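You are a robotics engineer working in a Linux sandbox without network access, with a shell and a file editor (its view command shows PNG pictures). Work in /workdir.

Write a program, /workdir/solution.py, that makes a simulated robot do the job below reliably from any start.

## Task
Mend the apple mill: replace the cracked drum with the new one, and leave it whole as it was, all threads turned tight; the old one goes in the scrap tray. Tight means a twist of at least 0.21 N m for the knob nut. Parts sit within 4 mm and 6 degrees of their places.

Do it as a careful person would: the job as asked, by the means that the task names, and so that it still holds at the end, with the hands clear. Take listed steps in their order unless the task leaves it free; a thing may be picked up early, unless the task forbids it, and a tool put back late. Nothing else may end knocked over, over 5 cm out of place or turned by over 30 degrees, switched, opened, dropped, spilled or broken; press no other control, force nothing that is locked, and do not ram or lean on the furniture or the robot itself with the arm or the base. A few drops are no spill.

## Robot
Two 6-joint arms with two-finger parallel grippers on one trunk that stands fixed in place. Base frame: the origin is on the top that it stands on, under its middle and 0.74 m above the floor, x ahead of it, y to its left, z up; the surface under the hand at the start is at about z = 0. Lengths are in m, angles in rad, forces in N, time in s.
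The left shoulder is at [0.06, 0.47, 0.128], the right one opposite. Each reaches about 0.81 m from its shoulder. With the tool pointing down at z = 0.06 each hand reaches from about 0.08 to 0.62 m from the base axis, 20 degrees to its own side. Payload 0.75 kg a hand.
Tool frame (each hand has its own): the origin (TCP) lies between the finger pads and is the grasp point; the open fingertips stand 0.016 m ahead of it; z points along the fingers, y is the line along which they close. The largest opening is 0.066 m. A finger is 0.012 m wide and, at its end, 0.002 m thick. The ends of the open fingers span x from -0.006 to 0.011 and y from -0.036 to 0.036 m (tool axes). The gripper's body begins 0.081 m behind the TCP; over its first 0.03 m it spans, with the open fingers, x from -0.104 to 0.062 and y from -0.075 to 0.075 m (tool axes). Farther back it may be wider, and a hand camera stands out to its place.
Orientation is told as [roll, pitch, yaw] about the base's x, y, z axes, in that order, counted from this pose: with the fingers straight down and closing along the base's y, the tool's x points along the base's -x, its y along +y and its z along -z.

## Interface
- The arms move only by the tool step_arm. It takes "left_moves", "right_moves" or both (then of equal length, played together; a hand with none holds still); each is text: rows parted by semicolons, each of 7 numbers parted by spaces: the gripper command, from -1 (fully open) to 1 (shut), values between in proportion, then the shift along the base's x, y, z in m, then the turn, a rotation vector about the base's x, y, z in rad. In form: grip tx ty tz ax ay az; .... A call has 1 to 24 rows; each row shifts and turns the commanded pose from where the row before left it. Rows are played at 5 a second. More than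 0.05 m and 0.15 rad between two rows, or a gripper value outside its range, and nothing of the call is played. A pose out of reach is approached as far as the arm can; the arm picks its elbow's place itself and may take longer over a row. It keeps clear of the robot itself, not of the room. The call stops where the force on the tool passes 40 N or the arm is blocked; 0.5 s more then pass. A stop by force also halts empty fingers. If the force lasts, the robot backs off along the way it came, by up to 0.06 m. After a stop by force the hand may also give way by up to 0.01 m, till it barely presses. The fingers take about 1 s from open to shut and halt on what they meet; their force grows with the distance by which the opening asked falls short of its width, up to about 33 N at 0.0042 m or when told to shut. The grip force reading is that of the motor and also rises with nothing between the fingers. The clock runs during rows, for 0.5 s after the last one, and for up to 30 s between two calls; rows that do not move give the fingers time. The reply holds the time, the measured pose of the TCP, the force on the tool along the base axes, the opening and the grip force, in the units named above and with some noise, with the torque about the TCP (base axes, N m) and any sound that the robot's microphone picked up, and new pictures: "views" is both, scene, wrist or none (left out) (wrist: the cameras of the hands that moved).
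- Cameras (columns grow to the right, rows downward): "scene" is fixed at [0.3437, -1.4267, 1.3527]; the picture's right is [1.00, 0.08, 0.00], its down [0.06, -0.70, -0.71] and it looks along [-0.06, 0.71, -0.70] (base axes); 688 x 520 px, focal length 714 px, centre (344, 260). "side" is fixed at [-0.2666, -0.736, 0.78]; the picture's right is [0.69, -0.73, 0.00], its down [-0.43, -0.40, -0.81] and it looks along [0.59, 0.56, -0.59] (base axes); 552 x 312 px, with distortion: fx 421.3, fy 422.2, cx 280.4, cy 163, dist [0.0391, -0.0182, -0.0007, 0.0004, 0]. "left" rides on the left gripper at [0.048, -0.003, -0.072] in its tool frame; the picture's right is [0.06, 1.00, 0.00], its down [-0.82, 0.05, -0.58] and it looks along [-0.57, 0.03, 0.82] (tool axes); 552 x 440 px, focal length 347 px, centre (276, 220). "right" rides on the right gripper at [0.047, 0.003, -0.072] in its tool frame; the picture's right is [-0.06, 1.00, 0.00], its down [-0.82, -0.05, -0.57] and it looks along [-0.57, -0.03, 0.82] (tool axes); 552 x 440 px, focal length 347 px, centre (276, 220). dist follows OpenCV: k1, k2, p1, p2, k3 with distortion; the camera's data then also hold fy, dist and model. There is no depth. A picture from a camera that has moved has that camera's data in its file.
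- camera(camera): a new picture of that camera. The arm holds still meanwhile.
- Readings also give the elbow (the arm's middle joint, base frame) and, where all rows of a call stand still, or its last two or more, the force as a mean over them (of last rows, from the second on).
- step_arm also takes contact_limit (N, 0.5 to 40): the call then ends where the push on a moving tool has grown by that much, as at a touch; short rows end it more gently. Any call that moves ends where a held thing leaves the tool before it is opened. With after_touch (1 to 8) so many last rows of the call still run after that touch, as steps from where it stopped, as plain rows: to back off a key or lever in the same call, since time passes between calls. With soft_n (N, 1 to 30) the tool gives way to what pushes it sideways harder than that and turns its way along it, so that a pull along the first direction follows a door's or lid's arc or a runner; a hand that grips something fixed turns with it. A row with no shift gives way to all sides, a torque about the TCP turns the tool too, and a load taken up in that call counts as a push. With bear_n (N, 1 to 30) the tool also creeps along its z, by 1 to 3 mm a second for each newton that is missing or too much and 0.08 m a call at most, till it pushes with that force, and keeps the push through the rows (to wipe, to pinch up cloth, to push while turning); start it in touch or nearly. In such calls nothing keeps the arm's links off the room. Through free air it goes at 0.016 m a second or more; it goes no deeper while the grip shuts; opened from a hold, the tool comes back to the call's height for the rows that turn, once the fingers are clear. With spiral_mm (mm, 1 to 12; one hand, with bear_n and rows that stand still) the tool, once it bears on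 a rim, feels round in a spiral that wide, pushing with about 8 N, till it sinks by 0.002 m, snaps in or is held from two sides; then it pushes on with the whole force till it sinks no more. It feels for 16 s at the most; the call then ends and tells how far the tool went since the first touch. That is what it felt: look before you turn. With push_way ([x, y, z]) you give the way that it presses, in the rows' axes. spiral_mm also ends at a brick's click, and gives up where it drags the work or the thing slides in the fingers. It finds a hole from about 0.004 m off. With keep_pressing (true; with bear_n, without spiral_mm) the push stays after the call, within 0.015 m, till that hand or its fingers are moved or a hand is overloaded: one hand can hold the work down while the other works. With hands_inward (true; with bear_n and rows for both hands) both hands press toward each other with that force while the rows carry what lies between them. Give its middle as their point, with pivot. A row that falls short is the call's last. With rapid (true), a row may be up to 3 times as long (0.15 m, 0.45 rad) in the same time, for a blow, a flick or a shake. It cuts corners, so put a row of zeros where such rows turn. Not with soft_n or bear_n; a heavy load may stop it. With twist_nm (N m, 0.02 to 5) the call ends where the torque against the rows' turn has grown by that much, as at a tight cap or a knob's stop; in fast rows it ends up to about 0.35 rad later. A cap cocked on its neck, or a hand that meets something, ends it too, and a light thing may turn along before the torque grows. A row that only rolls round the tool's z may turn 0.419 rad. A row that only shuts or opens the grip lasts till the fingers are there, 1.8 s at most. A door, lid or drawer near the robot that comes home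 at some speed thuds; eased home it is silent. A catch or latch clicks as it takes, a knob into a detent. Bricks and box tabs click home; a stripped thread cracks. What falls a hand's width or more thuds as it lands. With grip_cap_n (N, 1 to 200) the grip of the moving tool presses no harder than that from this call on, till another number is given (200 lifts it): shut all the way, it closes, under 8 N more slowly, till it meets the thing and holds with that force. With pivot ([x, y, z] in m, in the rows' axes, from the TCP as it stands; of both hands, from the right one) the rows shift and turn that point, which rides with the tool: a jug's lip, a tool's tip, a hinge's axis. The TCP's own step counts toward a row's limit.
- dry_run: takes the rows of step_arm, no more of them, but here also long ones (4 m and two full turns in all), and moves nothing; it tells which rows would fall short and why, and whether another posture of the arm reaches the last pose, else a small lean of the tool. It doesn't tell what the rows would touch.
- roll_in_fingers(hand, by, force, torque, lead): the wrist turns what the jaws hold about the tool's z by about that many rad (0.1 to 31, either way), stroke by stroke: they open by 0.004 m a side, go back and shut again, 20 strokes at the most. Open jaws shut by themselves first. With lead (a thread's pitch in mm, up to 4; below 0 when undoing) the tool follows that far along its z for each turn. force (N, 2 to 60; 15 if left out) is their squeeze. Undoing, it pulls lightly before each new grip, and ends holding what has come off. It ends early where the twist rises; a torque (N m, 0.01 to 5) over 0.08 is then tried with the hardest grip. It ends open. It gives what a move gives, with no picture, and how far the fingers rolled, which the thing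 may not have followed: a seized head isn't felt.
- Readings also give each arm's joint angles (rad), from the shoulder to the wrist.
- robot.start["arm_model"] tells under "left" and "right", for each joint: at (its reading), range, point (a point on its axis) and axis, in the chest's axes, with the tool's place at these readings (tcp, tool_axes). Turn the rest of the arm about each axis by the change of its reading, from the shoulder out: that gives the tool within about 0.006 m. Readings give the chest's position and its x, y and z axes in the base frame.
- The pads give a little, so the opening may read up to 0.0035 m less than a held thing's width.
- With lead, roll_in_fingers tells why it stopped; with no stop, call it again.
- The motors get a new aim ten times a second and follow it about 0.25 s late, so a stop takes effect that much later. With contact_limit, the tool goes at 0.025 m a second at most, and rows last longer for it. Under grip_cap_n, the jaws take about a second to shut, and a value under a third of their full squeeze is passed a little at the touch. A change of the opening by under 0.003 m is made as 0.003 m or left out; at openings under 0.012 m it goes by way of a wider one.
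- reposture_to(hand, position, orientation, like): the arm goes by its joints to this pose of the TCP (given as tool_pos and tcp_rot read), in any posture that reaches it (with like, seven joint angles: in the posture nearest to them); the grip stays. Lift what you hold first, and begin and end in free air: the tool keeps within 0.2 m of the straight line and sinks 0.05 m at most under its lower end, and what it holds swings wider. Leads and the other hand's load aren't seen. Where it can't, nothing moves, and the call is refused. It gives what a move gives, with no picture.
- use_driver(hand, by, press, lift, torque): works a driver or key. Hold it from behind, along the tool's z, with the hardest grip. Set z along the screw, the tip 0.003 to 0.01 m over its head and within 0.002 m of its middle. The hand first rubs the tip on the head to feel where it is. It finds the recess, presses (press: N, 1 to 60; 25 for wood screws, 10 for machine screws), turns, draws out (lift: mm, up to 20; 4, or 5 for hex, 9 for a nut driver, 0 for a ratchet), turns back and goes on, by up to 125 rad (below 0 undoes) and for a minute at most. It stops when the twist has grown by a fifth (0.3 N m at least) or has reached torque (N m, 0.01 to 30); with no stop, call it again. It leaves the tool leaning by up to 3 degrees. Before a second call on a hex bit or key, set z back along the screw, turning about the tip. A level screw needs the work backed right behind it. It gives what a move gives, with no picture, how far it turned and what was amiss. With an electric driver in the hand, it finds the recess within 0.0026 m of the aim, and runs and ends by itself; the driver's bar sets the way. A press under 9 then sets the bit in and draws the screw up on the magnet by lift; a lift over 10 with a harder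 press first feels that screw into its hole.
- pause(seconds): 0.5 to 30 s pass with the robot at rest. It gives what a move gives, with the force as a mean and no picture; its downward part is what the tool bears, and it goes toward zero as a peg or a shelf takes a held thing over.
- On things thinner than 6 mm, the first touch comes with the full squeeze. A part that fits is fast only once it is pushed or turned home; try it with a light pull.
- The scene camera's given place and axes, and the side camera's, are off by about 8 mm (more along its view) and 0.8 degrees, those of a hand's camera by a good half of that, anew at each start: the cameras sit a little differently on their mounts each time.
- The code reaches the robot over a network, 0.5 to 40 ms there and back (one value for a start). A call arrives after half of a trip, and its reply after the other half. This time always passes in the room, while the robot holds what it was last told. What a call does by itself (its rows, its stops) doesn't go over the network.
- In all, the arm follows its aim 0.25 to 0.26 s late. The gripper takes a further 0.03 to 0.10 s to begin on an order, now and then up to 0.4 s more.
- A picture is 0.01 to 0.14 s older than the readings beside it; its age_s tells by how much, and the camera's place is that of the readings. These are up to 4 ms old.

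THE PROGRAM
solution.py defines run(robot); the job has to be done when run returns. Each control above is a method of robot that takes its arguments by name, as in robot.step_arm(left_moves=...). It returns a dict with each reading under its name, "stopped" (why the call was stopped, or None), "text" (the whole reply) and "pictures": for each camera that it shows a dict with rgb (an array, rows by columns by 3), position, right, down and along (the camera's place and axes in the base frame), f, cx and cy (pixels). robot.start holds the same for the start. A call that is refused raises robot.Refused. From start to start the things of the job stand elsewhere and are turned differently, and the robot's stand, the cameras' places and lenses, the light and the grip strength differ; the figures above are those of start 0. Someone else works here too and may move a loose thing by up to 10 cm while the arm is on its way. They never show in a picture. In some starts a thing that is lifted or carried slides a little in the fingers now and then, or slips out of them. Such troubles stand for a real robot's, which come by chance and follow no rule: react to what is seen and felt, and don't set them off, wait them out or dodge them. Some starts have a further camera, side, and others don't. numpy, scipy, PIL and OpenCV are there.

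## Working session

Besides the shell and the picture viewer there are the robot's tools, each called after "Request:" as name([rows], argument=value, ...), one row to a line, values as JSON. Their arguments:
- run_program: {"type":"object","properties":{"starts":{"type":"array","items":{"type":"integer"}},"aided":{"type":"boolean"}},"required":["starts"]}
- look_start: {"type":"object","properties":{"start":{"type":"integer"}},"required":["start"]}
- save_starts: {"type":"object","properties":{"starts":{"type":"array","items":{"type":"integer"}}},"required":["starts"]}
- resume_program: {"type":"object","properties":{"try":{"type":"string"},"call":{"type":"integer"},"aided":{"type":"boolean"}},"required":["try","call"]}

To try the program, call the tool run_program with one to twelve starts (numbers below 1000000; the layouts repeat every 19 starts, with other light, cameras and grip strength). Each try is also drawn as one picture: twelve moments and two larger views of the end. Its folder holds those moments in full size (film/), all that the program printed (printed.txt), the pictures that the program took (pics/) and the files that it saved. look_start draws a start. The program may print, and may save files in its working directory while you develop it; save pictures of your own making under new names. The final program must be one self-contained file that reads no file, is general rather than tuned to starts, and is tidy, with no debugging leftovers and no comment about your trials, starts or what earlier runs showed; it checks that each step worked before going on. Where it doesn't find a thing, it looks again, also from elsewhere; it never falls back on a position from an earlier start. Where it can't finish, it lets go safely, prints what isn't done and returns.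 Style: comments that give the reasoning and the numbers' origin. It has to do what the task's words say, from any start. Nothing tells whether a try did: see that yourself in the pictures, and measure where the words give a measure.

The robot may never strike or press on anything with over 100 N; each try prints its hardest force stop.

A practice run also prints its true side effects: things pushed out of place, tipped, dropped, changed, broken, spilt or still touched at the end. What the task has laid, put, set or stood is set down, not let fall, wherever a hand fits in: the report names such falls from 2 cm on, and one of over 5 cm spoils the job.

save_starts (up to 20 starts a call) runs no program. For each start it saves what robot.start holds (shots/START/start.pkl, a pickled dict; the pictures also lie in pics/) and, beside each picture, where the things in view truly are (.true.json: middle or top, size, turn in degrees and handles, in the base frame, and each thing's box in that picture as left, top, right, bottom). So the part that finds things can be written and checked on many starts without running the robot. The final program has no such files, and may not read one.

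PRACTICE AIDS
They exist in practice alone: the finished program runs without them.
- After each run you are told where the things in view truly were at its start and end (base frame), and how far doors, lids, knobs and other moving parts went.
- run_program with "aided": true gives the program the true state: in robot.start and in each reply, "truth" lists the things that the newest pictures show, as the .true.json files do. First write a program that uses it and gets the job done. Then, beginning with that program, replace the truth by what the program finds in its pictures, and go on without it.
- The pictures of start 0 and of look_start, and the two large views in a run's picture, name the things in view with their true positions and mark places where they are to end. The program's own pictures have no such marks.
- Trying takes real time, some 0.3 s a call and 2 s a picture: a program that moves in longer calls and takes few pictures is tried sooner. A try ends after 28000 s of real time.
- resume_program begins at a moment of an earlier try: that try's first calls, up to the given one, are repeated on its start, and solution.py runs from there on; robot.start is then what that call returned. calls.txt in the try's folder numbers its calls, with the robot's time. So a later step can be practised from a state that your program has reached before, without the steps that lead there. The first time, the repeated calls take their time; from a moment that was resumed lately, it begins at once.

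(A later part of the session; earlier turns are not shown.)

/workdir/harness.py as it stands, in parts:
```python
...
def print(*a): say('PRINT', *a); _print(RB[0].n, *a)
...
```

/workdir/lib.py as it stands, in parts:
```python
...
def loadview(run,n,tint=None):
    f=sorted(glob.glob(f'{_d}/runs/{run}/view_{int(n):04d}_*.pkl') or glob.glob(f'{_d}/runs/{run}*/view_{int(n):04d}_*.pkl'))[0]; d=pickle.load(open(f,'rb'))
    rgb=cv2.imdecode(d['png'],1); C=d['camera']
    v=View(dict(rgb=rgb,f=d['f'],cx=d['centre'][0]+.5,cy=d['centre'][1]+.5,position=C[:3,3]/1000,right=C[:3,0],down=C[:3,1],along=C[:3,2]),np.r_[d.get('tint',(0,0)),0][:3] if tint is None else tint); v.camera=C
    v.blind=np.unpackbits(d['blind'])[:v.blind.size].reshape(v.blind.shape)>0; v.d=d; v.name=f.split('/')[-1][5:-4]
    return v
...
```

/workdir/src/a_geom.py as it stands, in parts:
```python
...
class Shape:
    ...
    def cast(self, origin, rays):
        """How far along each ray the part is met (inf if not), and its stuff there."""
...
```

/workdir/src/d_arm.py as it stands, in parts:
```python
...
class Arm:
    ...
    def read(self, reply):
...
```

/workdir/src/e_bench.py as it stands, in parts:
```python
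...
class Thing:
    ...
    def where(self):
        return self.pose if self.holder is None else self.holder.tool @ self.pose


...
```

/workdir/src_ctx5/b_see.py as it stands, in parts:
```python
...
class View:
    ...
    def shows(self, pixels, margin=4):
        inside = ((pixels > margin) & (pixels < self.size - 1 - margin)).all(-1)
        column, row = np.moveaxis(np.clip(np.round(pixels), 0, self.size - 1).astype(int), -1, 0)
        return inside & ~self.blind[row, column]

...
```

View /workdir/v/a.png

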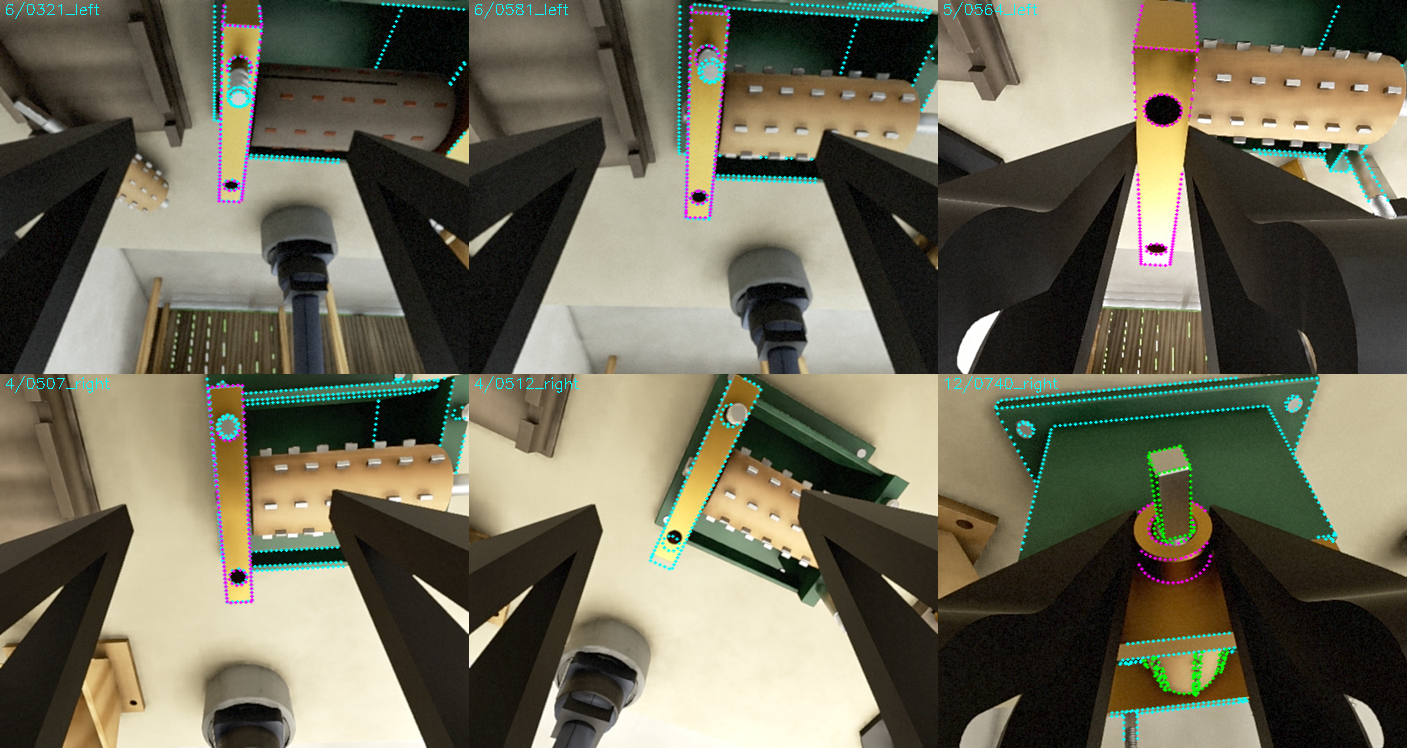

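```bash
cd /workdir; cat > t.py <<'E'
from lib import *
import collections
G=globals()
rows=collections.defaultdict(list)
fs=sorted(glob.glob('runs/036*/view_*.pkl'))[::4]
for f in fs:
    run=f.split('/')[1]; n=f.split('view_')[1][:4]
    d=pickle.load(open(f,'rb'))
    if not any(ft['shape'] in('CAP','RING','WHEEL','NUT','TRAY','BLOCK','HOPPER','NEW_DRUM') for ft in d['fits']): continue
    v=loadview(run,n)
    for ft in d['fits']:
        if ft['shape'] is None: continue
        px=np.mgrid[5:547:4,5:435:4].reshape(2,-1).T.astype(float)
        oth=[(G[o],w) for o,w in ft['others'] if o]
        dep=[v.cast(px+o,[(G[ft['shape']],ft['pose'])]) for o in ((0,0),(3,0),(-3,0),(0,3),(0,-3))]
        ok=np.isfinite(dep[0][0])&np.all([x[1]==dep[0][1] for x in dep],0)&v.shows(px)
        px=px[ok]; st=dep[0][1][ok]
        if not len(px): continue
        ok=v.cast(px,oth)[0]>dep[0][0][ok]; px=px[ok]; st=st[ok]
        c,r=px.astype(int).T
        for s in set(st):
            k=np.where(st==s)[0]; k=np.random.choice(k,min(len(k),60),replace=False)
            rows[ft['shape'],s].append(np.c_[v.colour[r[k],c[k]],v.rgb[r[k],c[k]],v.looks[s,r[k],c[k]]])
rows={k:np.vstack(x) for k,x in rows.items()}; pickle.dump(rows,open('v/cols.pkl','wb'))
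for k,x in sorted(rows.items()):
    bad=x[x[:,6]<.3]; print(k,len(x),'bad %.2f'%(len(bad)/len(x)),'bright %.2f dark %.2f'%((bad[:,3]>225).sum()/len(x),(bad[:,2]<3.6).sum()/len(x)))
    for nm,sel in (('bright',bad[:,3]>225),('dark',bad[:,2]<3.6),('mid',(bad[:,3]<=225)&(bad[:,2]>=3.6))):
        if sel.sum()>.02*len(x): print('    ',nm,np.percentile(bad[sel,:4],[10,50,90],axis=0).T.round(2).tolist())
E
time python3 t.py
```

```text
('BLOCK', np.int64(8)) 2160 bad 0.02 bright 0.00 dark 0.01
('CAP', np.int64(4)) 5040 bad 0.09 bright 0.02 dark 0.04
     dark [[0.07, 0.42, 0.91], [-0.49, -0.18, 0.03], [2.61, 2.96, 3.41], [1.0, 9.0, 39.0]]
     mid [[0.04, 0.07, 0.13], [-0.61, -0.49, -0.27], [4.41, 5.44, 5.57], [53.7, 205.5, 222.0]]
('HOPPER', np.int64(3)) 1800 bad 0.03 bright 0.00 dark 0.01
('NEW_DRUM', np.int64(3)) 2723 bad 0.01 bright 0.01 dark 0.00
('NEW_DRUM', np.int64(5)) 2654 bad 0.14 bright 0.00 dark 0.07
     dark [[0.21, 0.4, 0.53], [-0.86, -0.53, -0.1], [2.71, 3.22, 3.52], [5.0, 24.0, 43.0]]
     mid [[0.28, 0.32, 0.43], [-0.95, -0.72, -0.58], [3.66, 3.93, 4.26], [40.9, 66.0, 97.2]]
('NUT', np.int64(5)) 1370 bad 0.27 bright 0.00 dark 0.01
     mid [[0.29, 0.33, 0.4], [-0.72, -0.62, -0.52], [3.82, 4.15, 4.39], [46.7, 80.0, 104.3]]
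('NUT', np.int64(6)) 2640 bad 0.03 bright 0.00 dark 0.02
('OLD_DRUM', np.int64(7)) 590 bad 0.00 bright 0.00 dark 0.00
('OLD_DRUM', np.int64(8)) 600 bad 0.01 bright 0.00 dark 0.01
('RING', np.int64(4)) 2040 bad 0.04 bright 0.00 dark 0.04
     dark [[0.21, 0.51, 0.83], [-0.39, -0.26, -0.13], [2.65, 3.0, 3.24], [3.7, 13.0, 33.3]]
('TRAY', np.int64(2)) 780 bad 0.07 bright 0.00 dark 0.04
     dark [[0.17, 0.34, 0.41], [-0.06, 0.08, 0.13], [2.82, 3.11, 3.17], [3.0, 6.0, 8.0]]
     mid [[0.13, 0.16, 0.24], [-0.25, -0.21, -0.16], [3.91, 4.3, 4.83], [26.2, 59.0, 106.4]]
('WHEEL', np.int64(2)) 3360 bad 0.00 bright 0.00 dark 0.00
('WHEEL', np.int64(3)) 2857 bad 0.01 bright 0.01 dark 0.00
real	0m36.501s
user	1m5.767s
sys	0m1.556s
```

```bash
cd /workdir; cat > mov.py <<'E'
# mov.py RUN : jumps of things that were not being handled (from truth in view pkls)
import sys,glob,pickle,re,numpy as np
for d in sorted(glob.glob(f'runs/{sys.argv[1]}*')):
    steps=[(int(m[1]),m[2]) for m in re.finditer(r'(?m)^(\d+) STEP \d+ (.*?) t ',open(d+'/log.txt').read())]
    last={}
    for f in sorted(glob.glob(d+'/view_*.pkl')):
        v=pickle.load(open(f,'rb')); n=v['n']
        for t in v['truth'] or []:
            if 'centre' not in t: continue
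            c=np.array(t['centre'])*1000; nm=t['name']; old=last.setdefault(nm,[])
            k=min(range(len(old)),key=lambda i:np.linalg.norm(old[i][1]-c),default=None)
            if k is None or (nm in('knob nut','bearing cap') and len(old)<2 and np.linalg.norm(old[k][1]-c)>60): old.append((n,c,t['yaw'])); continue
            if np.linalg.norm(old[k][1]-c)>2.5 and c[2]<140 and abs(c[2]-old[k][1][2])<5:
                handled=[s for (a,s),(b,_) in zip(steps,steps[1:]+[(9999,0)]) if b>=old[k][0] and a<=n]
                mine=any(s in nm for s in handled)
                if not mine or np.linalg.norm(old[k][1]-c)>25 and c[2]<45 and nm not in('knob nut','bearing cap'): print(d[5:],nm,'calls',old[k][0],n,(c-old[k][1]).round(1),'yaw',old[k][2],t['yaw'],handled[-2:])
            old[k]=(n,c,t['yaw'])
E
python3 mov.py 036 | cut -c1-150; sed -n '/STEP 13/,/^735/p' runs/036_start11/log.txt | cut -c1-140
```

```text
036_start10 bearing cap calls 606 606 [   0. -117.    0.] yaw -90.0 -90.0 ['spacer ring']
036_start10 bearing cap calls 606 609 [  0. 117.   0.] yaw -90.0 -90.0 ['spacer ring']
036_start10 bearing cap calls 609 609 [   0. -117.    0.] yaw -90.0 -90.0 ['spacer ring']
036_start10 bearing cap calls 609 622 [  0. 117.   0.] yaw -90.0 -90.0 ['spacer ring']
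036_start10 bearing cap calls 622 622 [   0. -117.    0.] yaw -90.0 -90.0 ['spacer ring']
036_start10 bearing cap calls 622 629 [  0. 117.   0.] yaw -90.0 -90.0 ['spacer ring']
036_start10 bearing cap calls 629 629 [   0. -117.    0.] yaw -90.0 -90.0 ['spacer ring']
036_start10 bearing cap calls 629 635 [  0. 117.   0.] yaw -90.0 -90.0 ['spacer ring']
036_start10 bearing cap calls 635 635 [   0. -117.    0.] yaw -90.0 -90.0 ['spacer ring']
036_start10 bearing cap calls 635 637 [  0. 117.   0.] yaw -90.0 -90.0 ['spacer ring']
036_start10 bearing cap calls 637 637 [   0. -117.    0.] yaw -90.0 -90.0 ['spacer ring']
036_start10 bearing cap calls 637 639 [ -1. 117.   0.] yaw -90.0 -90.0 ['spacer ring']
036_start10 bearing cap calls 639 639 [   1. -117.    0.] yaw -90.0 -90.0 ['spacer ring']
036_start10 bearing cap calls 639 641 [ -1. 117.   0.] yaw -90.0 -90.0 ['spacer ring']
036_start10 bearing cap calls 641 641 [   1. -117.    0.] yaw -90.0 -90.0 ['spacer ring']
036_start10 bearing cap calls 641 643 [ -1. 117.   0.] yaw -90.0 -90.0 ['spacer ring']
036_start10 bearing cap calls 643 643 [   1. -117.    0.] yaw -90.0 -90.0 ['spacer ring']
036_start10 bearing cap calls 643 648 [ -1. 117.   0.] yaw -90.0 -90.0 ['spacer ring', 'handwheel']
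036_start10 bearing cap calls 648 648 [   1. -117.    0.] yaw -90.0 -90.0 ['spacer ring', 'handwheel']
036_start10 bearing cap calls 648 652 [ -1. 117.   0.] yaw -90.0 -90.0 ['spacer ring', 'handwheel']
036_start10 bearing cap calls 652 652 [   1. -117.    0.] yaw -90.0 -90.0 ['handwheel']
036_start10 bearing cap calls 652 655 [ -1. 117.   0.] yaw -90.0 -90.0 ['handwheel']
036_start10 bearing cap calls 655 655 [   1. -117.    0.] yaw -90.0 -90.0 ['handwheel']
036_start10 bearing cap calls 655 668 [ -1. 117.   0.] yaw -90.0 -90.0 ['handwheel']
036_start10 bearing cap calls 668 668 [   1. -117.    0.] yaw -90.0 -90.0 ['handwheel']
036_start10 bearing cap calls 668 675 [ -1. 117.   0.] yaw -90.0 -90.0 ['handwheel']
036_start10 bearing cap calls 675 675 [   1. -117.    0.] yaw -90.0 -90.0 ['handwheel']
036_start10 bearing cap calls 675 678 [ -1. 117.   0.] yaw -90.0 -90.0 ['handwheel']
036_start10 bearing cap calls 678 678 [   1. -117.    0.] yaw -90.0 -90.0 ['handwheel']
036_start10 bearing cap calls 678 680 [ -1. 117.   0.] yaw -90.0 -90.0 ['handwheel']
036_start10 bearing cap calls 680 680 [   1. -117.    0.] yaw -90.0 -90.0 ['handwheel']
036_start10 bearing cap calls 680 682 [ -1. 117.   0.] yaw -90.0 -90.0 ['handwheel']
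036_start10 bearing cap calls 682 682 [   1. -117.    0.] yaw -90.0 -90.0 ['handwheel']
036_start10 bearing cap calls 682 684 [ -1. 117.   0.] yaw -90.0 -90.0 ['handwheel']
036_start10 bearing cap calls 684 684 [   1. -117.    0.] yaw -90.0 -90.0 ['handwheel']
036_start10 bearing cap calls 684 686 [ -1. 117.   0.] yaw -90.0 -90.0 ['handwheel']
036_start10 bearing cap calls 686 686 [   0. -117.    0.] yaw -90.0 -90.0 ['handwheel']
036_start10 bearing cap calls 686 688 [  0. 117.   0.] yaw -90.0 -90.0 ['handwheel']
036_start10 bearing cap calls 688 688 [   0. -117.    0.] yaw -90.0 -90.0 ['handwheel']
036_start10 bearing cap calls 688 693 [  0. 117.   0.] yaw -90.0 -90.0 ['handwheel', 'hopper']
036_start10 bearing cap calls 693 693 [   0. -117.    0.] yaw -90.0 -90.0 ['handwheel', 'hopper']
036_start10 bearing cap calls 693 704 [  0. 117.   0.] yaw -90.0 -90.0 ['handwheel', 'hopper']
036_start10 bearing cap calls 704 704 [   0. -117.    0.] yaw -90.0 -90.0 ['hopper']
036_start10 bearing cap calls 704 707 [  0. 117.   0.] yaw -90.0 -90.0 ['hopper']
036_start10 bearing cap calls 707 707 [   0. -117.    0.] yaw -90.0 -90.0 ['hopper']
036_start10 bearing cap calls 707 717 [  0. 117.   0.] yaw -90.0 -90.0 ['hopper']
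036_start10 bearing cap calls 717 717 [   0. -117.    0.] yaw -90.0 -90.0 ['hopper']
036_start10 bearing cap calls 717 721 [  0. 117.   0.] yaw -90.0 -90.0 ['hopper']
036_start10 bearing cap calls 721 721 [   0. -117.    0.] yaw -90.0 -90.0 ['hopper']
036_start10 bearing cap calls 721 723 [  0. 117.   0.] yaw -90.0 -90.0 ['hopper']
036_start10 bearing cap calls 723 723 [   0. -117.    0.] yaw -90.0 -90.0 ['hopper']
036_start10 bearing cap calls 723 725 [  0. 117.   0.] yaw -90.0 -90.0 ['hopper']
036_start10 bearing cap calls 725 725 [   0. -117.    0.] yaw -90.0 -90.0 ['hopper']
036_start10 bearing cap calls 725 727 [  0. 117.   0.] yaw -90.0 -90.0 ['hopper']
036_start10 bearing cap calls 727 727 [   0. -117.    0.] yaw -90.0 -90.0 ['hopper']
036_start10 bearing cap calls 727 732 [  0. 117.   0.] yaw -90.0 -90.0 ['hopper', 'knob nut']
036_start10 bearing cap calls 732 732 [   0. -117.    0.] yaw -90.0 -90.0 ['hopper', 'knob nut']
036_start10 bearing cap calls 732 739 [  0. 117.   0.] yaw -90.0 -90.0 ['hopper', 'knob nut']
036_start10 bearing cap calls 739 739 [   0. -117.    0.] yaw -90.0 -90.0 ['knob nut']
036_start10 bearing cap calls 739 742 [  0. 117.   0.] yaw -90.0 -90.0 ['knob nut']
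036_start10 bearing cap calls 742 742 [   0. -117.    0.] yaw -90.0 -90.0 ['knob nut']
036_start10 bearing cap calls 742 753 [  0. 117.   0.] yaw -90.0 -90.0 ['knob nut']
036_start10 bearing cap calls 753 753 [   0. -117.    0.] yaw -90.0 -90.0 ['knob nut']
036_start10 bearing cap calls 753 761 [  0. 117.   0.] yaw -90.0 -90.0 ['knob nut']
036_start10 bearing cap calls 761 761 [   0. -117.    0.] yaw -90.0 -90.0 ['knob nut']
036_start10 bearing cap calls 761 767 [  0. 117.   0.] yaw -90.0 -90.0 ['knob nut']
036_start10 bearing cap calls 767 767 [   0. -117.    0.] yaw -90.0 -90.0 ['knob nut']
036_start10 bearing cap calls 767 817 [  0. 117.   0.] yaw -90.0 -90.0 ['knob nut', 'knob nut']
036_start10 bearing cap calls 817 817 [   0. -117.    0.] yaw -90.0 -90.0 ['knob nut', 'knob nut']
036_start10 bearing cap calls 817 822 [  0. 117.   0.] yaw -90.0 -90.0 ['knob nut', 'knob nut']
036_start10 bearing cap calls 822 822 [   0. -117.    0.] yaw -90.0 -90.0 ['knob nut']
036_start10 bearing cap calls 822 825 [  0. 117.   0.] yaw -90.0 -90.0 ['knob nut']
036_start10 bearing cap calls 825 825 [   0. -117.    0.] yaw -90.0 -90.0 ['knob nut']
036_start10 bearing cap calls 825 837 [  0. 117.   0.] yaw -90.0 -90.0 ['knob nut']
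036_start10 bearing cap calls 837 837 [   0. -117.    0.] yaw -90.0 -90.0 ['knob nut']
036_start10 bearing cap calls 837 840 [  0. 117.   0.] yaw -90.0 -90.0 ['knob nut']
036_start10 bearing cap calls 840 840 [   0. -117.    0.] yaw -90.0 -90.0 ['knob nut']
036_start10 bearing cap calls 840 844 [  0. 117.   0.] yaw -90.0 -90.0 ['knob nut']
036_start10 bearing cap calls 844 844 [   0. -117.    0.] yaw -90.0 -90.0 ['knob nut']
036_start10 bearing cap calls 844 850 [  0. 117.   0.] yaw -90.0 -90.0 ['knob nut']
036_start10 bearing cap calls 850 850 [   0. -117.    0.] yaw -90.0 -90.0 ['knob nut']
036_start10 bearing cap calls 850 905 [  0. 117.   0.] yaw -90.0 -90.0 ['knob nut']
036_start10 bearing cap calls 905 905 [   0. -117.    0.] yaw -90.0 -90.0 ['knob nut']
036_start11 knob nut calls 238 238 [  17. -104.    0.] yaw 45.0 -90.0 ['hopper']
036_start11 knob nut calls 238 241 [-17. 104.   0.] yaw -90.0 45.0 ['hopper']
036_start11 knob nut calls 241 241 [  17. -104.    0.] yaw 45.0 -90.0 ['hopper']
036_start11 knob nut calls 241 251 [-17. 104.   0.] yaw -90.0 45.0 ['hopper']
036_start11 knob nut calls 251 251 [  17. -104.    0.] yaw 45.0 -90.0 ['hopper']
036_start11 knob nut calls 251 260 [-17. 104.   0.] yaw -90.0 45.0 ['hopper', 'handwheel']
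036_start11 knob nut calls 260 260 [  17. -104.    0.] yaw 45.0 -90.0 ['hopper', 'handwheel']
036_start11 knob nut calls 260 268 [-17. 104.   0.] yaw -90.0 45.0 ['hopper', 'handwheel']
036_start11 knob nut calls 268 268 [  17. -104.    0.] yaw 45.0 -90.0 ['handwheel']
036_start11 knob nut calls 268 273 [-17. 104.   0.] yaw -90.0 45.0 ['handwheel']
036_start11 knob nut calls 273 273 [  17. -104.    0.] yaw 45.0 -90.0 ['handwheel']
036_start11 knob nut calls 273 276 [-17. 104.   0.] yaw -90.0 45.0 ['handwheel']
036_start11 knob nut calls 276 276 [  17. -104.    0.] yaw 45.0 -90.0 ['handwheel']
036_start11 knob nut calls 276 283 [-17. 104.   0.] yaw -90.0 45.0 ['handwheel']
036_start11 knob nut calls 283 283 [  17. -104.    0.] yaw 45.0 -90.0 ['handwheel']
036_start11 knob nut calls 283 289 [-17. 104.   0.] yaw -90.0 45.0 ['handwheel']
036_start11 knob nut calls 289 289 [  17. -104.    0.] yaw 45.0 -90.0 ['handwheel']
036_start11 knob nut calls 289 295 [-17. 104.   0.] yaw -90.0 45.0 ['handwheel']
036_start11 knob nut calls 295 295 [  17. -104.    0.] yaw 45.0 -90.0 ['handwheel']
036_start11 knob nut calls 295 301 [-17. 104.   0.] yaw -90.0 45.0 ['handwheel']
036_start11 knob nut calls 301 301 [  17. -104.    0.] yaw 45.0 -90.0 ['handwheel']
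036_start11 knob nut calls 301 303 [-17. 104.   0.] yaw -90.0 45.0 ['handwheel']
036_start11 knob nut calls 303 303 [  17. -104.    0.] yaw 45.0 -90.0 ['handwheel']
036_start11 knob nut calls 303 305 [-17. 104.   0.] yaw -90.0 45.0 ['handwheel']
036_start11 knob nut calls 305 305 [  17. -104.    0.] yaw 45.0 -90.0 ['handwheel']
036_start11 knob nut calls 305 310 [-17. 104.   0.] yaw -90.0 45.0 ['handwheel', 'spacer ring']
036_start11 knob nut calls 310 310 [  17. -104.    0.] yaw 45.0 -90.0 ['handwheel', 'spacer ring']
036_start11 knob nut calls 310 314 [-17. 104.   0.] yaw -90.0 45.0 ['handwheel', 'spacer ring']
036_start11 knob nut calls 314 314 [  17. -104.    0.] yaw 45.0 -90.0 ['spacer ring']
036_start11 knob nut calls 314 317 [-17. 104.   0.] yaw -90.0 45.0 ['spacer ring']
036_start11 knob nut calls 317 317 [  17. -104.    0.] yaw 45.0 -90.0 ['spacer ring']
036_start11 knob nut calls 317 327 [-17. 104.   0.] yaw -90.0 45.0 ['spacer ring']
036_start11 knob nut calls 327 327 [  17. -104.    0.] yaw 45.0 -90.0 ['spacer ring']
036_start11 knob nut calls 327 334 [-17. 104.   0.] yaw -90.0 45.0 ['spacer ring']
036_start11 knob nut calls 334 334 [  17. -104.    0.] yaw 45.0 -90.0 ['spacer ring']
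036_start11 knob nut calls 334 340 [-17. 104.   0.] yaw -90.0 45.0 ['spacer ring']
036_start11 knob nut calls 340 340 [  17. -104.    0.] yaw 45.0 -90.0 ['spacer ring']
036_start11 knob nut calls 340 349 [-17. 104.   0.] yaw -90.0 45.0 ['spacer ring', 'bearing cap']
036_start11 knob nut calls 349 349 [  17. -104.    0.] yaw 45.0 -90.0 ['spacer ring', 'bearing cap']
036_start11 knob nut calls 349 358 [-17. 104.   0.] yaw -90.0 45.0 ['spacer ring', 'bearing cap']
036_start11 knob nut calls 358 358 [  17. -104.    0.] yaw 45.0 -90.0 ['bearing cap']
036_start11 knob nut calls 358 361 [-17. 104.   0.] yaw -90.0 45.0 ['bearing cap']
036_start11 knob nut calls 361 361 [  17. -104.    0.] yaw 45.0 -90.0 ['bearing cap']
036_start11 knob nut calls 361 370 [-17. 104.   0.] yaw -90.0 45.0 ['bearing cap']
036_start11 knob nut calls 370 370 [  17. -104.    0.] yaw 45.0 -90.0 ['bearing cap']
036_start11 knob nut calls 370 379 [-17. 104.   0.] yaw -90.0 45.0 ['bearing cap', 'bearing cap']
036_start11 knob nut calls 379 379 [  17. -104.    0.] yaw 45.0 -90.0 ['bearing cap', 'bearing cap']
036_start11 knob nut calls 379 387 [-17. 104.   0.] yaw -90.0 45.0 ['bearing cap', 'bearing cap']
036_start11 knob nut calls 387 387 [  17. -104.    0.] yaw 45.0 -90.0 ['bearing cap']
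036_start11 knob nut calls 387 390 [-17. 104.   0.] yaw -90.0 45.0 ['bearing cap']
036_start11 knob nut calls 390 390 [  17. -104.    0.] yaw 45.0 -90.0 ['bearing cap']
036_start11 knob nut calls 390 398 [-17. 104.   0.] yaw -90.0 45.0 ['bearing cap']
036_start11 knob nut calls 398 398 [  17. -104.    0.] yaw 45.0 -90.0 ['bearing cap']
036_start11 knob nut calls 398 407 [-17. 104.   0.] yaw -90.0 45.0 ['bearing cap', 'cracked drum']
036_start11 knob nut calls 407 407 [  17. -104.    0.] yaw 45.0 -90.0 ['bearing cap', 'cracked drum']
036_start11 knob nut calls 407 415 [-17. 104.   0.] yaw -90.0 45.0 ['bearing cap', 'cracked drum']
036_start11 knob nut calls 415 415 [  17. -104.    0.] yaw 45.0 -90.0 ['cracked drum']
036_start11 knob nut calls 415 420 [-17. 104.   0.] yaw -90.0 45.0 ['cracked drum']
036_start11 knob nut calls 420 420 [  17. -104.    0.] yaw 45.0 -90.0 ['cracked drum']
036_start11 knob nut calls 420 423 [-17. 104.   0.] yaw -90.0 45.0 ['cracked drum']
036_start11 knob nut calls 423 423 [  17. -104.    0.] yaw 45.0 -90.0 ['cracked drum']
036_start11 knob nut calls 423 434 [-17. 104.   0.] yaw -90.0 45.0 ['cracked drum']
036_start11 knob nut calls 434 434 [  17. -104.    0.] yaw 45.0 -90.0 ['cracked drum']
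036_start11 knob nut calls 434 441 [-17. 104.   0.] yaw -90.0 45.0 ['cracked drum']
036_start11 knob nut calls 441 441 [  17. -104.    0.] yaw 45.0 -90.0 ['cracked drum']
036_start11 knob nut calls 441 446 [-17. 104.   0.] yaw -90.0 45.0 ['cracked drum']
036_start11 knob nut calls 446 446 [  17. -104.    0.] yaw 45.0 -90.0 ['cracked drum']
036_start11 knob nut calls 446 450 [-17. 104.   0.] yaw -90.0 45.0 ['cracked drum']
036_start11 knob nut calls 450 450 [  17. -104.    0.] yaw 45.0 -90.0 ['cracked drum']
036_start11 knob nut calls 450 459 [-17. 104.   0.] yaw -90.0 45.0 ['cracked drum', 'new drum']
036_start11 knob nut calls 459 459 [  17. -104.    0.] yaw 45.0 -90.0 ['cracked drum', 'new drum']
036_start11 knob nut calls 459 465 [-17. 104.   0.] yaw -90.0 45.0 ['cracked drum', 'new drum']
036_start11 knob nut calls 465 465 [  17. -104.    0.] yaw 45.0 -90.0 ['new drum']
036_start11 wooden hopper calls 465 471 [-41. -40.   0.] yaw 135.0 137.0 ['new drum']
036_start11 knob nut calls 465 471 [-17. 104.   0.] yaw -90.0 45.0 ['new drum']
036_start11 knob nut calls 471 471 [  17. -104.    0.] yaw 45.0 -90.0 ['new drum']
036_start11 knob nut calls 471 474 [-17. 104.   0.] yaw -90.0 45.0 ['new drum']
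036_start11 knob nut calls 474 474 [  17. -104.    0.] yaw 45.0 -90.0 ['new drum']
036_start11 knob nut calls 474 486 [-17. 104.   0.] yaw -90.0 45.0 ['new drum']
036_start11 knob nut calls 486 486 [  17. -104.    0.] yaw 45.0 -90.0 ['new drum']
036_start11 knob nut calls 486 493 [-17. 104.   0.] yaw -90.0 45.0 ['new drum']
036_start11 knob nut calls 493 493 [  17. -104.    0.] yaw 45.0 -90.0 ['new drum']
036_start11 knob nut calls 493 498 [-17. 104.   0.] yaw -90.0 45.0 ['new drum']
036_start11 knob nut calls 498 498 [  17. -104.    0.] yaw 45.0 -90.0 ['new drum']
036_start11 knob nut calls 498 507 [-17. 104.   0.] yaw -90.0 45.0 ['new drum', 'bearing cap']
036_start11 knob nut calls 507 507 [  17. -104.    0.] yaw 45.0 -90.0 ['new drum', 'bearing cap']
036_start11 knob nut calls 507 513 [-17. 104.   0.] yaw -90.0 45.0 ['new drum', 'bearing cap']
036_start11 knob nut calls 513 513 [  17. -104.    0.] yaw 45.0 -90.0 ['bearing cap']
036_start11 knob nut calls 513 516 [-17. 104.   0.] yaw -90.0 45.0 ['bearing cap']
< truncated lines 173-1507 >
...-90.0 ['bearing cap']
036_start7 knob nut calls 513 513 [ -15. -194.    0.] yaw -90.0 135.0 ['bearing cap']
036_start7 knob nut calls 513 515 [ 15. 194.   0.] yaw 135.0 -90.0 ['bearing cap']
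036_start7 knob nut calls 515 515 [ -15. -194.    0.] yaw -90.0 135.0 ['bearing cap']
036_start7 knob nut calls 515 520 [ 15. 194.   0.] yaw 135.0 -90.0 ['bearing cap', 'bearing cap']
036_start7 knob nut calls 520 520 [ -15. -194.    0.] yaw -90.0 135.0 ['bearing cap', 'bearing cap']
036_start7 knob nut calls 520 529 [ 15. 194.   0.] yaw 135.0 -90.0 ['bearing cap', 'bearing cap']
036_start7 knob nut calls 529 529 [ -15. -194.    0.] yaw -90.0 135.0 ['bearing cap']
036_start7 knob nut calls 529 532 [ 15. 194.   0.] yaw 135.0 -90.0 ['bearing cap']
036_start7 knob nut calls 532 532 [ -15. -194.    0.] yaw -90.0 135.0 ['bearing cap']
036_start7 knob nut calls 532 544 [ 15. 194.   0.] yaw 135.0 -90.0 ['bearing cap']
036_start7 knob nut calls 544 544 [ -15. -194.    0.] yaw -90.0 135.0 ['bearing cap']
036_start7 knob nut calls 544 551 [ 15. 194.   0.] yaw 135.0 -90.0 ['bearing cap']
036_start7 knob nut calls 551 551 [ -15. -194.    0.] yaw -90.0 135.0 ['bearing cap']
036_start7 knob nut calls 551 557 [ 15. 194.   0.] yaw 135.0 -90.0 ['bearing cap']
036_start7 knob nut calls 557 557 [ -15. -194.    0.] yaw -90.0 135.0 ['bearing cap']
036_start7 knob nut calls 557 559 [ 15. 194.   0.] yaw 135.0 -90.0 ['bearing cap']
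036_start7 knob nut calls 559 559 [ -15. -194.    0.] yaw -90.0 135.0 ['bearing cap']
036_start7 knob nut calls 559 561 [ 15. 194.   0.] yaw 135.0 -90.0 ['bearing cap']
036_start7 knob nut calls 561 561 [ -15. -194.    0.] yaw -90.0 135.0 ['bearing cap']
036_start7 knob nut calls 561 563 [ 15. 194.   0.] yaw 135.0 -90.0 ['bearing cap']
036_start7 knob nut calls 563 563 [ -15. -194.    0.] yaw -90.0 135.0 ['bearing cap']
036_start7 knob nut calls 563 565 [ 15. 194.   0.] yaw 135.0 -90.0 ['bearing cap']
036_start7 knob nut calls 565 565 [ -15. -194.    0.] yaw -90.0 135.0 ['bearing cap']
036_start7 knob nut calls 565 567 [ 15. 194.   0.] yaw 135.0 -90.0 ['bearing cap']
036_start7 knob nut calls 567 567 [ -15. -194.    0.] yaw -90.0 135.0 ['bearing cap']
036_start7 knob nut calls 567 569 [ 15. 194.   0.] yaw 135.0 -90.0 ['bearing cap']
036_start7 knob nut calls 569 569 [ -15. -194.    0.] yaw -90.0 135.0 ['bearing cap']
036_start7 knob nut calls 569 571 [ 15. 194.   0.] yaw 135.0 -90.0 ['bearing cap']
036_start7 knob nut calls 571 571 [ -15. -194.    0.] yaw -90.0 135.0 ['bearing cap']
036_start7 knob nut calls 571 576 [ 15. 194.   0.] yaw 135.0 -90.0 ['bearing cap', 'spacer ring']
036_start7 knob nut calls 576 576 [ -15. -194.    0.] yaw -90.0 135.0 ['bearing cap', 'spacer ring']
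036_start7 bearing cap calls 581 581 [   1. -115.    0.] yaw -90.0 -90.0 ['spacer ring']
036_start7 knob nut calls 576 581 [ 15. 194.   0.] yaw 135.0 -90.0 ['bearing cap', 'spacer ring']
036_start7 knob nut calls 581 581 [ -15. -194.    0.] yaw -90.0 135.0 ['spacer ring']
036_start7 bearing cap calls 581 584 [ -1. 115.   0.] yaw -90.0 -90.0 ['spacer ring']
036_start7 bearing cap calls 584 584 [   1. -115.    0.] yaw -90.0 -90.0 ['spacer ring']
036_start7 knob nut calls 581 584 [ 15. 194.   0.] yaw 135.0 -90.0 ['spacer ring']
036_start7 knob nut calls 584 584 [ -15. -194.    0.] yaw -90.0 135.0 ['spacer ring']
036_start7 bearing cap calls 584 595 [ -1. 115.   0.] yaw -90.0 -90.0 ['spacer ring']
036_start7 bearing cap calls 595 595 [   1. -115.    0.] yaw -90.0 -90.0 ['spacer ring']
036_start7 knob nut calls 584 595 [ 15. 194.   0.] yaw 135.0 -90.0 ['spacer ring']
036_start7 knob nut calls 595 595 [ -15. -194.    0.] yaw -90.0 135.0 ['spacer ring']
036_start7 bearing cap calls 595 598 [ -1. 115.   0.] yaw -90.0 -90.0 ['spacer ring']
036_start7 bearing cap calls 598 598 [   1. -115.    0.] yaw -90.0 -90.0 ['spacer ring']
036_start7 knob nut calls 595 598 [ 15. 194.   0.] yaw 135.0 -90.0 ['spacer ring']
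036_start7 knob nut calls 598 598 [ -15. -194.    0.] yaw -90.0 135.0 ['spacer ring']
036_start7 bearing cap calls 598 600 [ -1. 115.   0.] yaw -90.0 -90.0 ['spacer ring']
036_start7 bearing cap calls 600 600 [   1. -115.    0.] yaw -90.0 -90.0 ['spacer ring']
036_start7 knob nut calls 598 600 [ 15. 194.   0.] yaw 135.0 -90.0 ['spacer ring']
036_start7 knob nut calls 600 600 [ -15. -194.    0.] yaw -90.0 135.0 ['spacer ring']
036_start7 bearing cap calls 600 602 [ -1. 115.   0.] yaw -90.0 -90.0 ['spacer ring']
036_start7 bearing cap calls 602 602 [   1. -115.    0.] yaw -90.0 -90.0 ['spacer ring']
036_start7 knob nut calls 600 602 [ 15. 194.   0.] yaw 135.0 -90.0 ['spacer ring']
036_start7 knob nut calls 602 602 [ -15. -194.    0.] yaw -90.0 135.0 ['spacer ring']
036_start7 bearing cap calls 602 604 [ -1. 115.   0.] yaw -90.0 -90.0 ['spacer ring']
036_start7 bearing cap calls 604 604 [   1. -115.    0.] yaw -90.0 -90.0 ['spacer ring']
036_start7 knob nut calls 602 604 [ 15. 194.   0.] yaw 135.0 -90.0 ['spacer ring']
036_start7 knob nut calls 604 604 [ -15. -194.    0.] yaw -90.0 135.0 ['spacer ring']
036_start7 bearing cap calls 604 606 [ -1. 115.   0.] yaw -90.0 -90.0 ['spacer ring']
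036_start7 bearing cap calls 606 606 [   1. -115.    0.] yaw -90.0 -90.0 ['spacer ring']
036_start7 knob nut calls 604 606 [ 15. 194.   0.] yaw 135.0 -90.0 ['spacer ring']
036_start7 knob nut calls 606 606 [ -15. -194.    0.] yaw -90.0 135.0 ['spacer ring']
036_start7 bearing cap calls 606 611 [ -1. 115.   0.] yaw -90.0 -90.0 ['spacer ring', 'handwheel']
036_start7 bearing cap calls 611 611 [   1. -115.    0.] yaw -90.0 -90.0 ['spacer ring', 'handwheel']
036_start7 knob nut calls 606 611 [ 15. 194.   0.] yaw 135.0 -90.0 ['spacer ring', 'handwheel']
036_start7 knob nut calls 611 611 [ -15. -194.    0.] yaw -90.0 135.0 ['spacer ring', 'handwheel']
036_start7 bearing cap calls 611 615 [ -1. 115.   0.] yaw -90.0 -90.0 ['spacer ring', 'handwheel']
036_start7 bearing cap calls 615 615 [   1. -115.    0.] yaw -90.0 -90.0 ['handwheel']
036_start7 knob nut calls 611 615 [ 15. 194.   0.] yaw 135.0 -90.0 ['spacer ring', 'handwheel']
036_start7 knob nut calls 615 615 [ -15. -194.    0.] yaw -90.0 135.0 ['handwheel']
036_start7 bearing cap calls 615 618 [ -1. 115.   0.] yaw -90.0 -90.0 ['handwheel']
036_start7 bearing cap calls 618 618 [   1. -115.    0.] yaw -90.0 -90.0 ['handwheel']
036_start7 knob nut calls 615 618 [ 15. 194.   0.] yaw 135.0 -90.0 ['handwheel']
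036_start7 knob nut calls 618 618 [ -15. -194.    0.] yaw -90.0 135.0 ['handwheel']
036_start7 bearing cap calls 618 625 [ -1. 115.   0.] yaw -90.0 -90.0 ['handwheel']
036_start7 bearing cap calls 625 625 [   1. -115.    0.] yaw -90.0 -90.0 ['handwheel']
036_start7 knob nut calls 618 625 [ 15. 194.   0.] yaw 135.0 -90.0 ['handwheel']
036_start7 knob nut calls 625 625 [ -15. -194.    0.] yaw -90.0 135.0 ['handwheel']
036_start7 bearing cap calls 625 630 [ -1. 115.   0.] yaw -90.0 -90.0 ['handwheel']
036_start7 bearing cap calls 630 630 [   1. -115.    0.] yaw -90.0 -90.0 ['handwheel']
036_start7 knob nut calls 625 630 [ 15. 194.   0.] yaw 135.0 -90.0 ['handwheel']
036_start7 knob nut calls 630 630 [ -15. -194.    0.] yaw -90.0 135.0 ['handwheel']
036_start7 bearing cap calls 630 635 [ -1. 115.   0.] yaw -90.0 -90.0 ['handwheel']
036_start7 bearing cap calls 635 635 [   1. -115.    0.] yaw -90.0 -90.0 ['handwheel']
036_start7 knob nut calls 630 635 [ 15. 194.   0.] yaw 135.0 -90.0 ['handwheel']
036_start7 knob nut calls 635 635 [ -15. -194.    0.] yaw -90.0 135.0 ['handwheel']
036_start7 bearing cap calls 635 641 [ -1. 115.   0.] yaw -90.0 -90.0 ['handwheel']
036_start7 bearing cap calls 641 641 [   1. -115.    0.] yaw -90.0 -90.0 ['handwheel']
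036_start7 knob nut calls 635 641 [ 15. 194.   0.] yaw 135.0 -90.0 ['handwheel']
036_start7 knob nut calls 641 641 [ -15. -194.    0.] yaw -90.0 135.0 ['handwheel']
036_start7 bearing cap calls 641 643 [ -1. 115.   0.] yaw -90.0 -90.0 ['handwheel']
036_start7 bearing cap calls 643 643 [   1. -115.    0.] yaw -90.0 -90.0 ['handwheel']
036_start7 knob nut calls 641 643 [ 15. 194.   0.] yaw 135.0 -90.0 ['handwheel']
036_start7 knob nut calls 643 643 [ -15. -194.    0.] yaw -90.0 135.0 ['handwheel']
036_start7 bearing cap calls 643 645 [ -1. 115.   0.] yaw -90.0 -90.0 ['handwheel']
036_start7 bearing cap calls 645 645 [   1. -115.    0.] yaw -90.0 -90.0 ['handwheel']
036_start7 knob nut calls 643 645 [ 15. 194.   0.] yaw 135.0 -90.0 ['handwheel']
036_start7 knob nut calls 645 645 [ -15. -194.    0.] yaw -90.0 135.0 ['handwheel']
036_start7 bearing cap calls 645 647 [ -1. 115.   0.] yaw -90.0 -90.0 ['handwheel']
036_start7 bearing cap calls 647 647 [   1. -115.    0.] yaw -90.0 -90.0 ['handwheel']
036_start7 knob nut calls 645 647 [ 15. 194.   0.] yaw 135.0 -90.0 ['handwheel']
036_start7 knob nut calls 647 647 [ -15. -194.    0.] yaw -90.0 135.0 ['handwheel']
036_start7 bearing cap calls 647 649 [ -1. 115.   0.] yaw -90.0 -90.0 ['handwheel']
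036_start7 bearing cap calls 649 649 [   1. -115.    0.] yaw -90.0 -90.0 ['handwheel']
036_start7 knob nut calls 647 649 [ 15. 194.   0.] yaw 135.0 -90.0 ['handwheel']
036_start7 knob nut calls 649 649 [ -15. -194.    0.] yaw -90.0 135.0 ['handwheel']
036_start7 bearing cap calls 649 651 [ -1. 115.   0.] yaw -90.0 -90.0 ['handwheel']
036_start7 bearing cap calls 651 651 [   1. -115.    0.] yaw -90.0 -90.0 ['handwheel']
036_start7 knob nut calls 649 651 [ 15. 194.   0.] yaw 135.0 -90.0 ['handwheel']
036_start7 knob nut calls 651 651 [ -15. -194.    0.] yaw -90.0 135.0 ['handwheel']
036_start7 bearing cap calls 651 656 [ -1. 115.   0.] yaw -90.0 -90.0 ['handwheel', 'hopper']
036_start7 bearing cap calls 656 656 [   0. -116.    0.] yaw -90.0 -90.0 ['handwheel', 'hopper']
036_start7 knob nut calls 651 656 [ 15. 194.   0.] yaw 135.0 -90.0 ['handwheel', 'hopper']
036_start7 knob nut calls 656 656 [ -15. -194.    0.] yaw -90.0 135.0 ['handwheel', 'hopper']
036_start7 bearing cap calls 656 664 [  0. 116.   0.] yaw -90.0 -90.0 ['handwheel', 'hopper']
036_start7 bearing cap calls 664 664 [   0. -116.    0.] yaw -90.0 -90.0 ['hopper']
036_start7 knob nut calls 656 664 [ 15. 194.   0.] yaw 135.0 -90.0 ['handwheel', 'hopper']
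036_start7 knob nut calls 664 664 [ -15. -194.    0.] yaw -90.0 135.0 ['hopper']
036_start7 bearing cap calls 664 667 [  0. 116.   0.] yaw -90.0 -90.0 ['hopper']
036_start7 bearing cap calls 667 667 [   0. -116.    0.] yaw -90.0 -90.0 ['hopper']
036_start7 knob nut calls 664 667 [ 15. 194.   0.] yaw 135.0 -90.0 ['hopper']
036_start7 knob nut calls 667 667 [ -15. -194.    0.] yaw -90.0 135.0 ['hopper']
036_start7 bearing cap calls 667 677 [  0. 116.   0.] yaw -90.0 -90.0 ['hopper']
036_start7 bearing cap calls 677 677 [   0. -116.    0.] yaw -90.0 -90.0 ['hopper']
036_start7 knob nut calls 667 677 [ 15. 194.   0.] yaw 135.0 -90.0 ['hopper']
036_start7 knob nut calls 677 677 [ -15. -194.    0.] yaw -90.0 135.0 ['hopper']
036_start7 bearing cap calls 677 683 [  0. 116.   0.] yaw -90.0 -90.0 ['hopper']
036_start7 bearing cap calls 683 683 [   0. -116.    0.] yaw -90.0 -90.0 ['hopper']
036_start7 knob nut calls 677 683 [ 15. 194.   0.] yaw 135.0 -90.0 ['hopper']
036_start7 knob nut calls 683 683 [ -15. -194.    0.] yaw -90.0 135.0 ['hopper']
036_start7 bearing cap calls 683 685 [  0. 116.   0.] yaw -90.0 -90.0 ['hopper']
036_start7 bearing cap calls 685 685 [   0. -116.    0.] yaw -90.0 -90.0 ['hopper']
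036_start7 knob nut calls 683 685 [ 15. 194.   0.] yaw 135.0 -90.0 ['hopper']
036_start7 knob nut calls 685 685 [ -15. -194.    0.] yaw -90.0 135.0 ['hopper']
036_start7 bearing cap calls 685 687 [  0. 116.   0.] yaw -90.0 -90.0 ['hopper']
036_start7 bearing cap calls 687 687 [   0. -116.    0.] yaw -90.0 -90.0 ['hopper']
036_start7 knob nut calls 685 687 [ 15. 194.   0.] yaw 135.0 -90.0 ['hopper']
036_start7 knob nut calls 687 687 [ -15. -194.    0.] yaw -90.0 135.0 ['hopper']
036_start7 bearing cap calls 687 689 [  0. 116.   0.] yaw -90.0 -90.0 ['hopper']
036_start7 bearing cap calls 689 689 [   0. -116.    0.] yaw -90.0 -90.0 ['hopper']
036_start7 knob nut calls 687 689 [ 15. 194.   0.] yaw 135.0 -90.0 ['hopper']
036_start7 knob nut calls 689 689 [ -15. -194.    0.] yaw -90.0 135.0 ['hopper']
036_start7 bearing cap calls 689 694 [  0. 116.   0.] yaw -90.0 -90.0 ['hopper', 'knob nut']
036_start7 bearing cap calls 694 694 [   0. -116.    0.] yaw -90.0 -90.0 ['hopper', 'knob nut']
036_start7 bearing cap calls 694 699 [  0. 116.   0.] yaw -90.0 -90.0 ['hopper', 'knob nut']
036_start7 bearing cap calls 699 699 [   0. -116.    0.] yaw -90.0 -90.0 ['knob nut']
036_start7 bearing cap calls 699 702 [  0. 116.   0.] yaw -90.0 -90.0 ['knob nut']
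036_start7 bearing cap calls 702 702 [   0. -116.    0.] yaw -90.0 -90.0 ['knob nut']
036_start7 bearing cap calls 702 710 [  0. 116.   0.] yaw -90.0 -90.0 ['knob nut']
036_start7 bearing cap calls 710 710 [   0. -116.    0.] yaw -90.0 -90.0 ['knob nut']
036_start7 bearing cap calls 710 714 [  0. 116.   0.] yaw -90.0 -90.0 ['knob nut']
036_start7 bearing cap calls 714 714 [   0. -116.    0.] yaw -90.0 -90.0 ['knob nut']
036_start7 bearing cap calls 714 720 [  0. 116.   0.] yaw -90.0 -90.0 ['knob nut']
036_start7 bearing cap calls 720 720 [   0. -116.    0.] yaw -90.0 -90.0 ['knob nut']
036_start7 bearing cap calls 720 724 [  0. 116.   0.] yaw -90.0 -90.0 ['knob nut']
036_start7 bearing cap calls 724 724 [   0. -116.    0.] yaw -90.0 -90.0 ['knob nut']
036_start7 bearing cap calls 724 775 [  0. 116.   0.] yaw -90.0 -90.0 ['knob nut', 'knob nut']
036_start7 bearing cap calls 775 775 [   0. -116.    0.] yaw -90.0 -90.0 ['knob nut', 'knob nut']
036_start7 bearing cap calls 775 783 [  0. 116.   0.] yaw -90.0 -90.0 ['knob nut', 'knob nut']
036_start7 bearing cap calls 783 783 [   0. -116.    0.] yaw -90.0 -90.0 ['knob nut']
036_start7 bearing cap calls 783 786 [  0. 116.   0.] yaw -90.0 -90.0 ['knob nut']
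036_start7 bearing cap calls 786 786 [   0. -116.    0.] yaw -90.0 -90.0 ['knob nut']
036_start7 bearing cap calls 786 798 [  0. 116.   0.] yaw -90.0 -90.0 ['knob nut']
036_start7 bearing cap calls 798 798 [   0. -116.    0.] yaw -90.0 -90.0 ['knob nut']
036_start7 bearing cap calls 798 806 [  0. 116.   0.] yaw -90.0 -90.0 ['knob nut']
036_start7 bearing cap calls 806 806 [   0. -116.    0.] yaw -90.0 -90.0 ['knob nut']
036_start7 bearing cap calls 806 857 [  0. 116.   0.] yaw -90.0 -90.0 ['knob nut']
036_start7 bearing cap calls 857 857 [   0. -116.    0.] yaw -90.0 -90.0 ['knob nut']
716 STEP 13 hopper t 1500.5
716  choose hopper left from [-188.1 217.4 48.5 -179.6 0.5 44.5] e0.0 to [2.5 42.9 166.0 180.0 0.0 180.0] e0.0 0.0s
721   went r [47.3 -488.7 330.0 -180.0 0.0 -179.7] miss [0.8 -0.1 1.3 -0.7 0.1 0.4]
724   went l [-187.6 217.4 98.5 -179.6 0.5 44.5] miss [-2.2 0.8 1.2 0.1 0.2 -0.2]
725   see hopper ok 0.28/132 0.45 WIDE d [-18.6 -16.9 -0.6 0.3 -0.1 2.3] err [21.7 24.6 -0.0] y137.0 t0 
728   see hopper ok 0.36/151 0.51 WIDE d [-19.9 -21.8 1.5 -1.8 1.3 0.2] err [2.4 3.7 1.4] y137.0 t0 
735   closed 5.3 F 32
```

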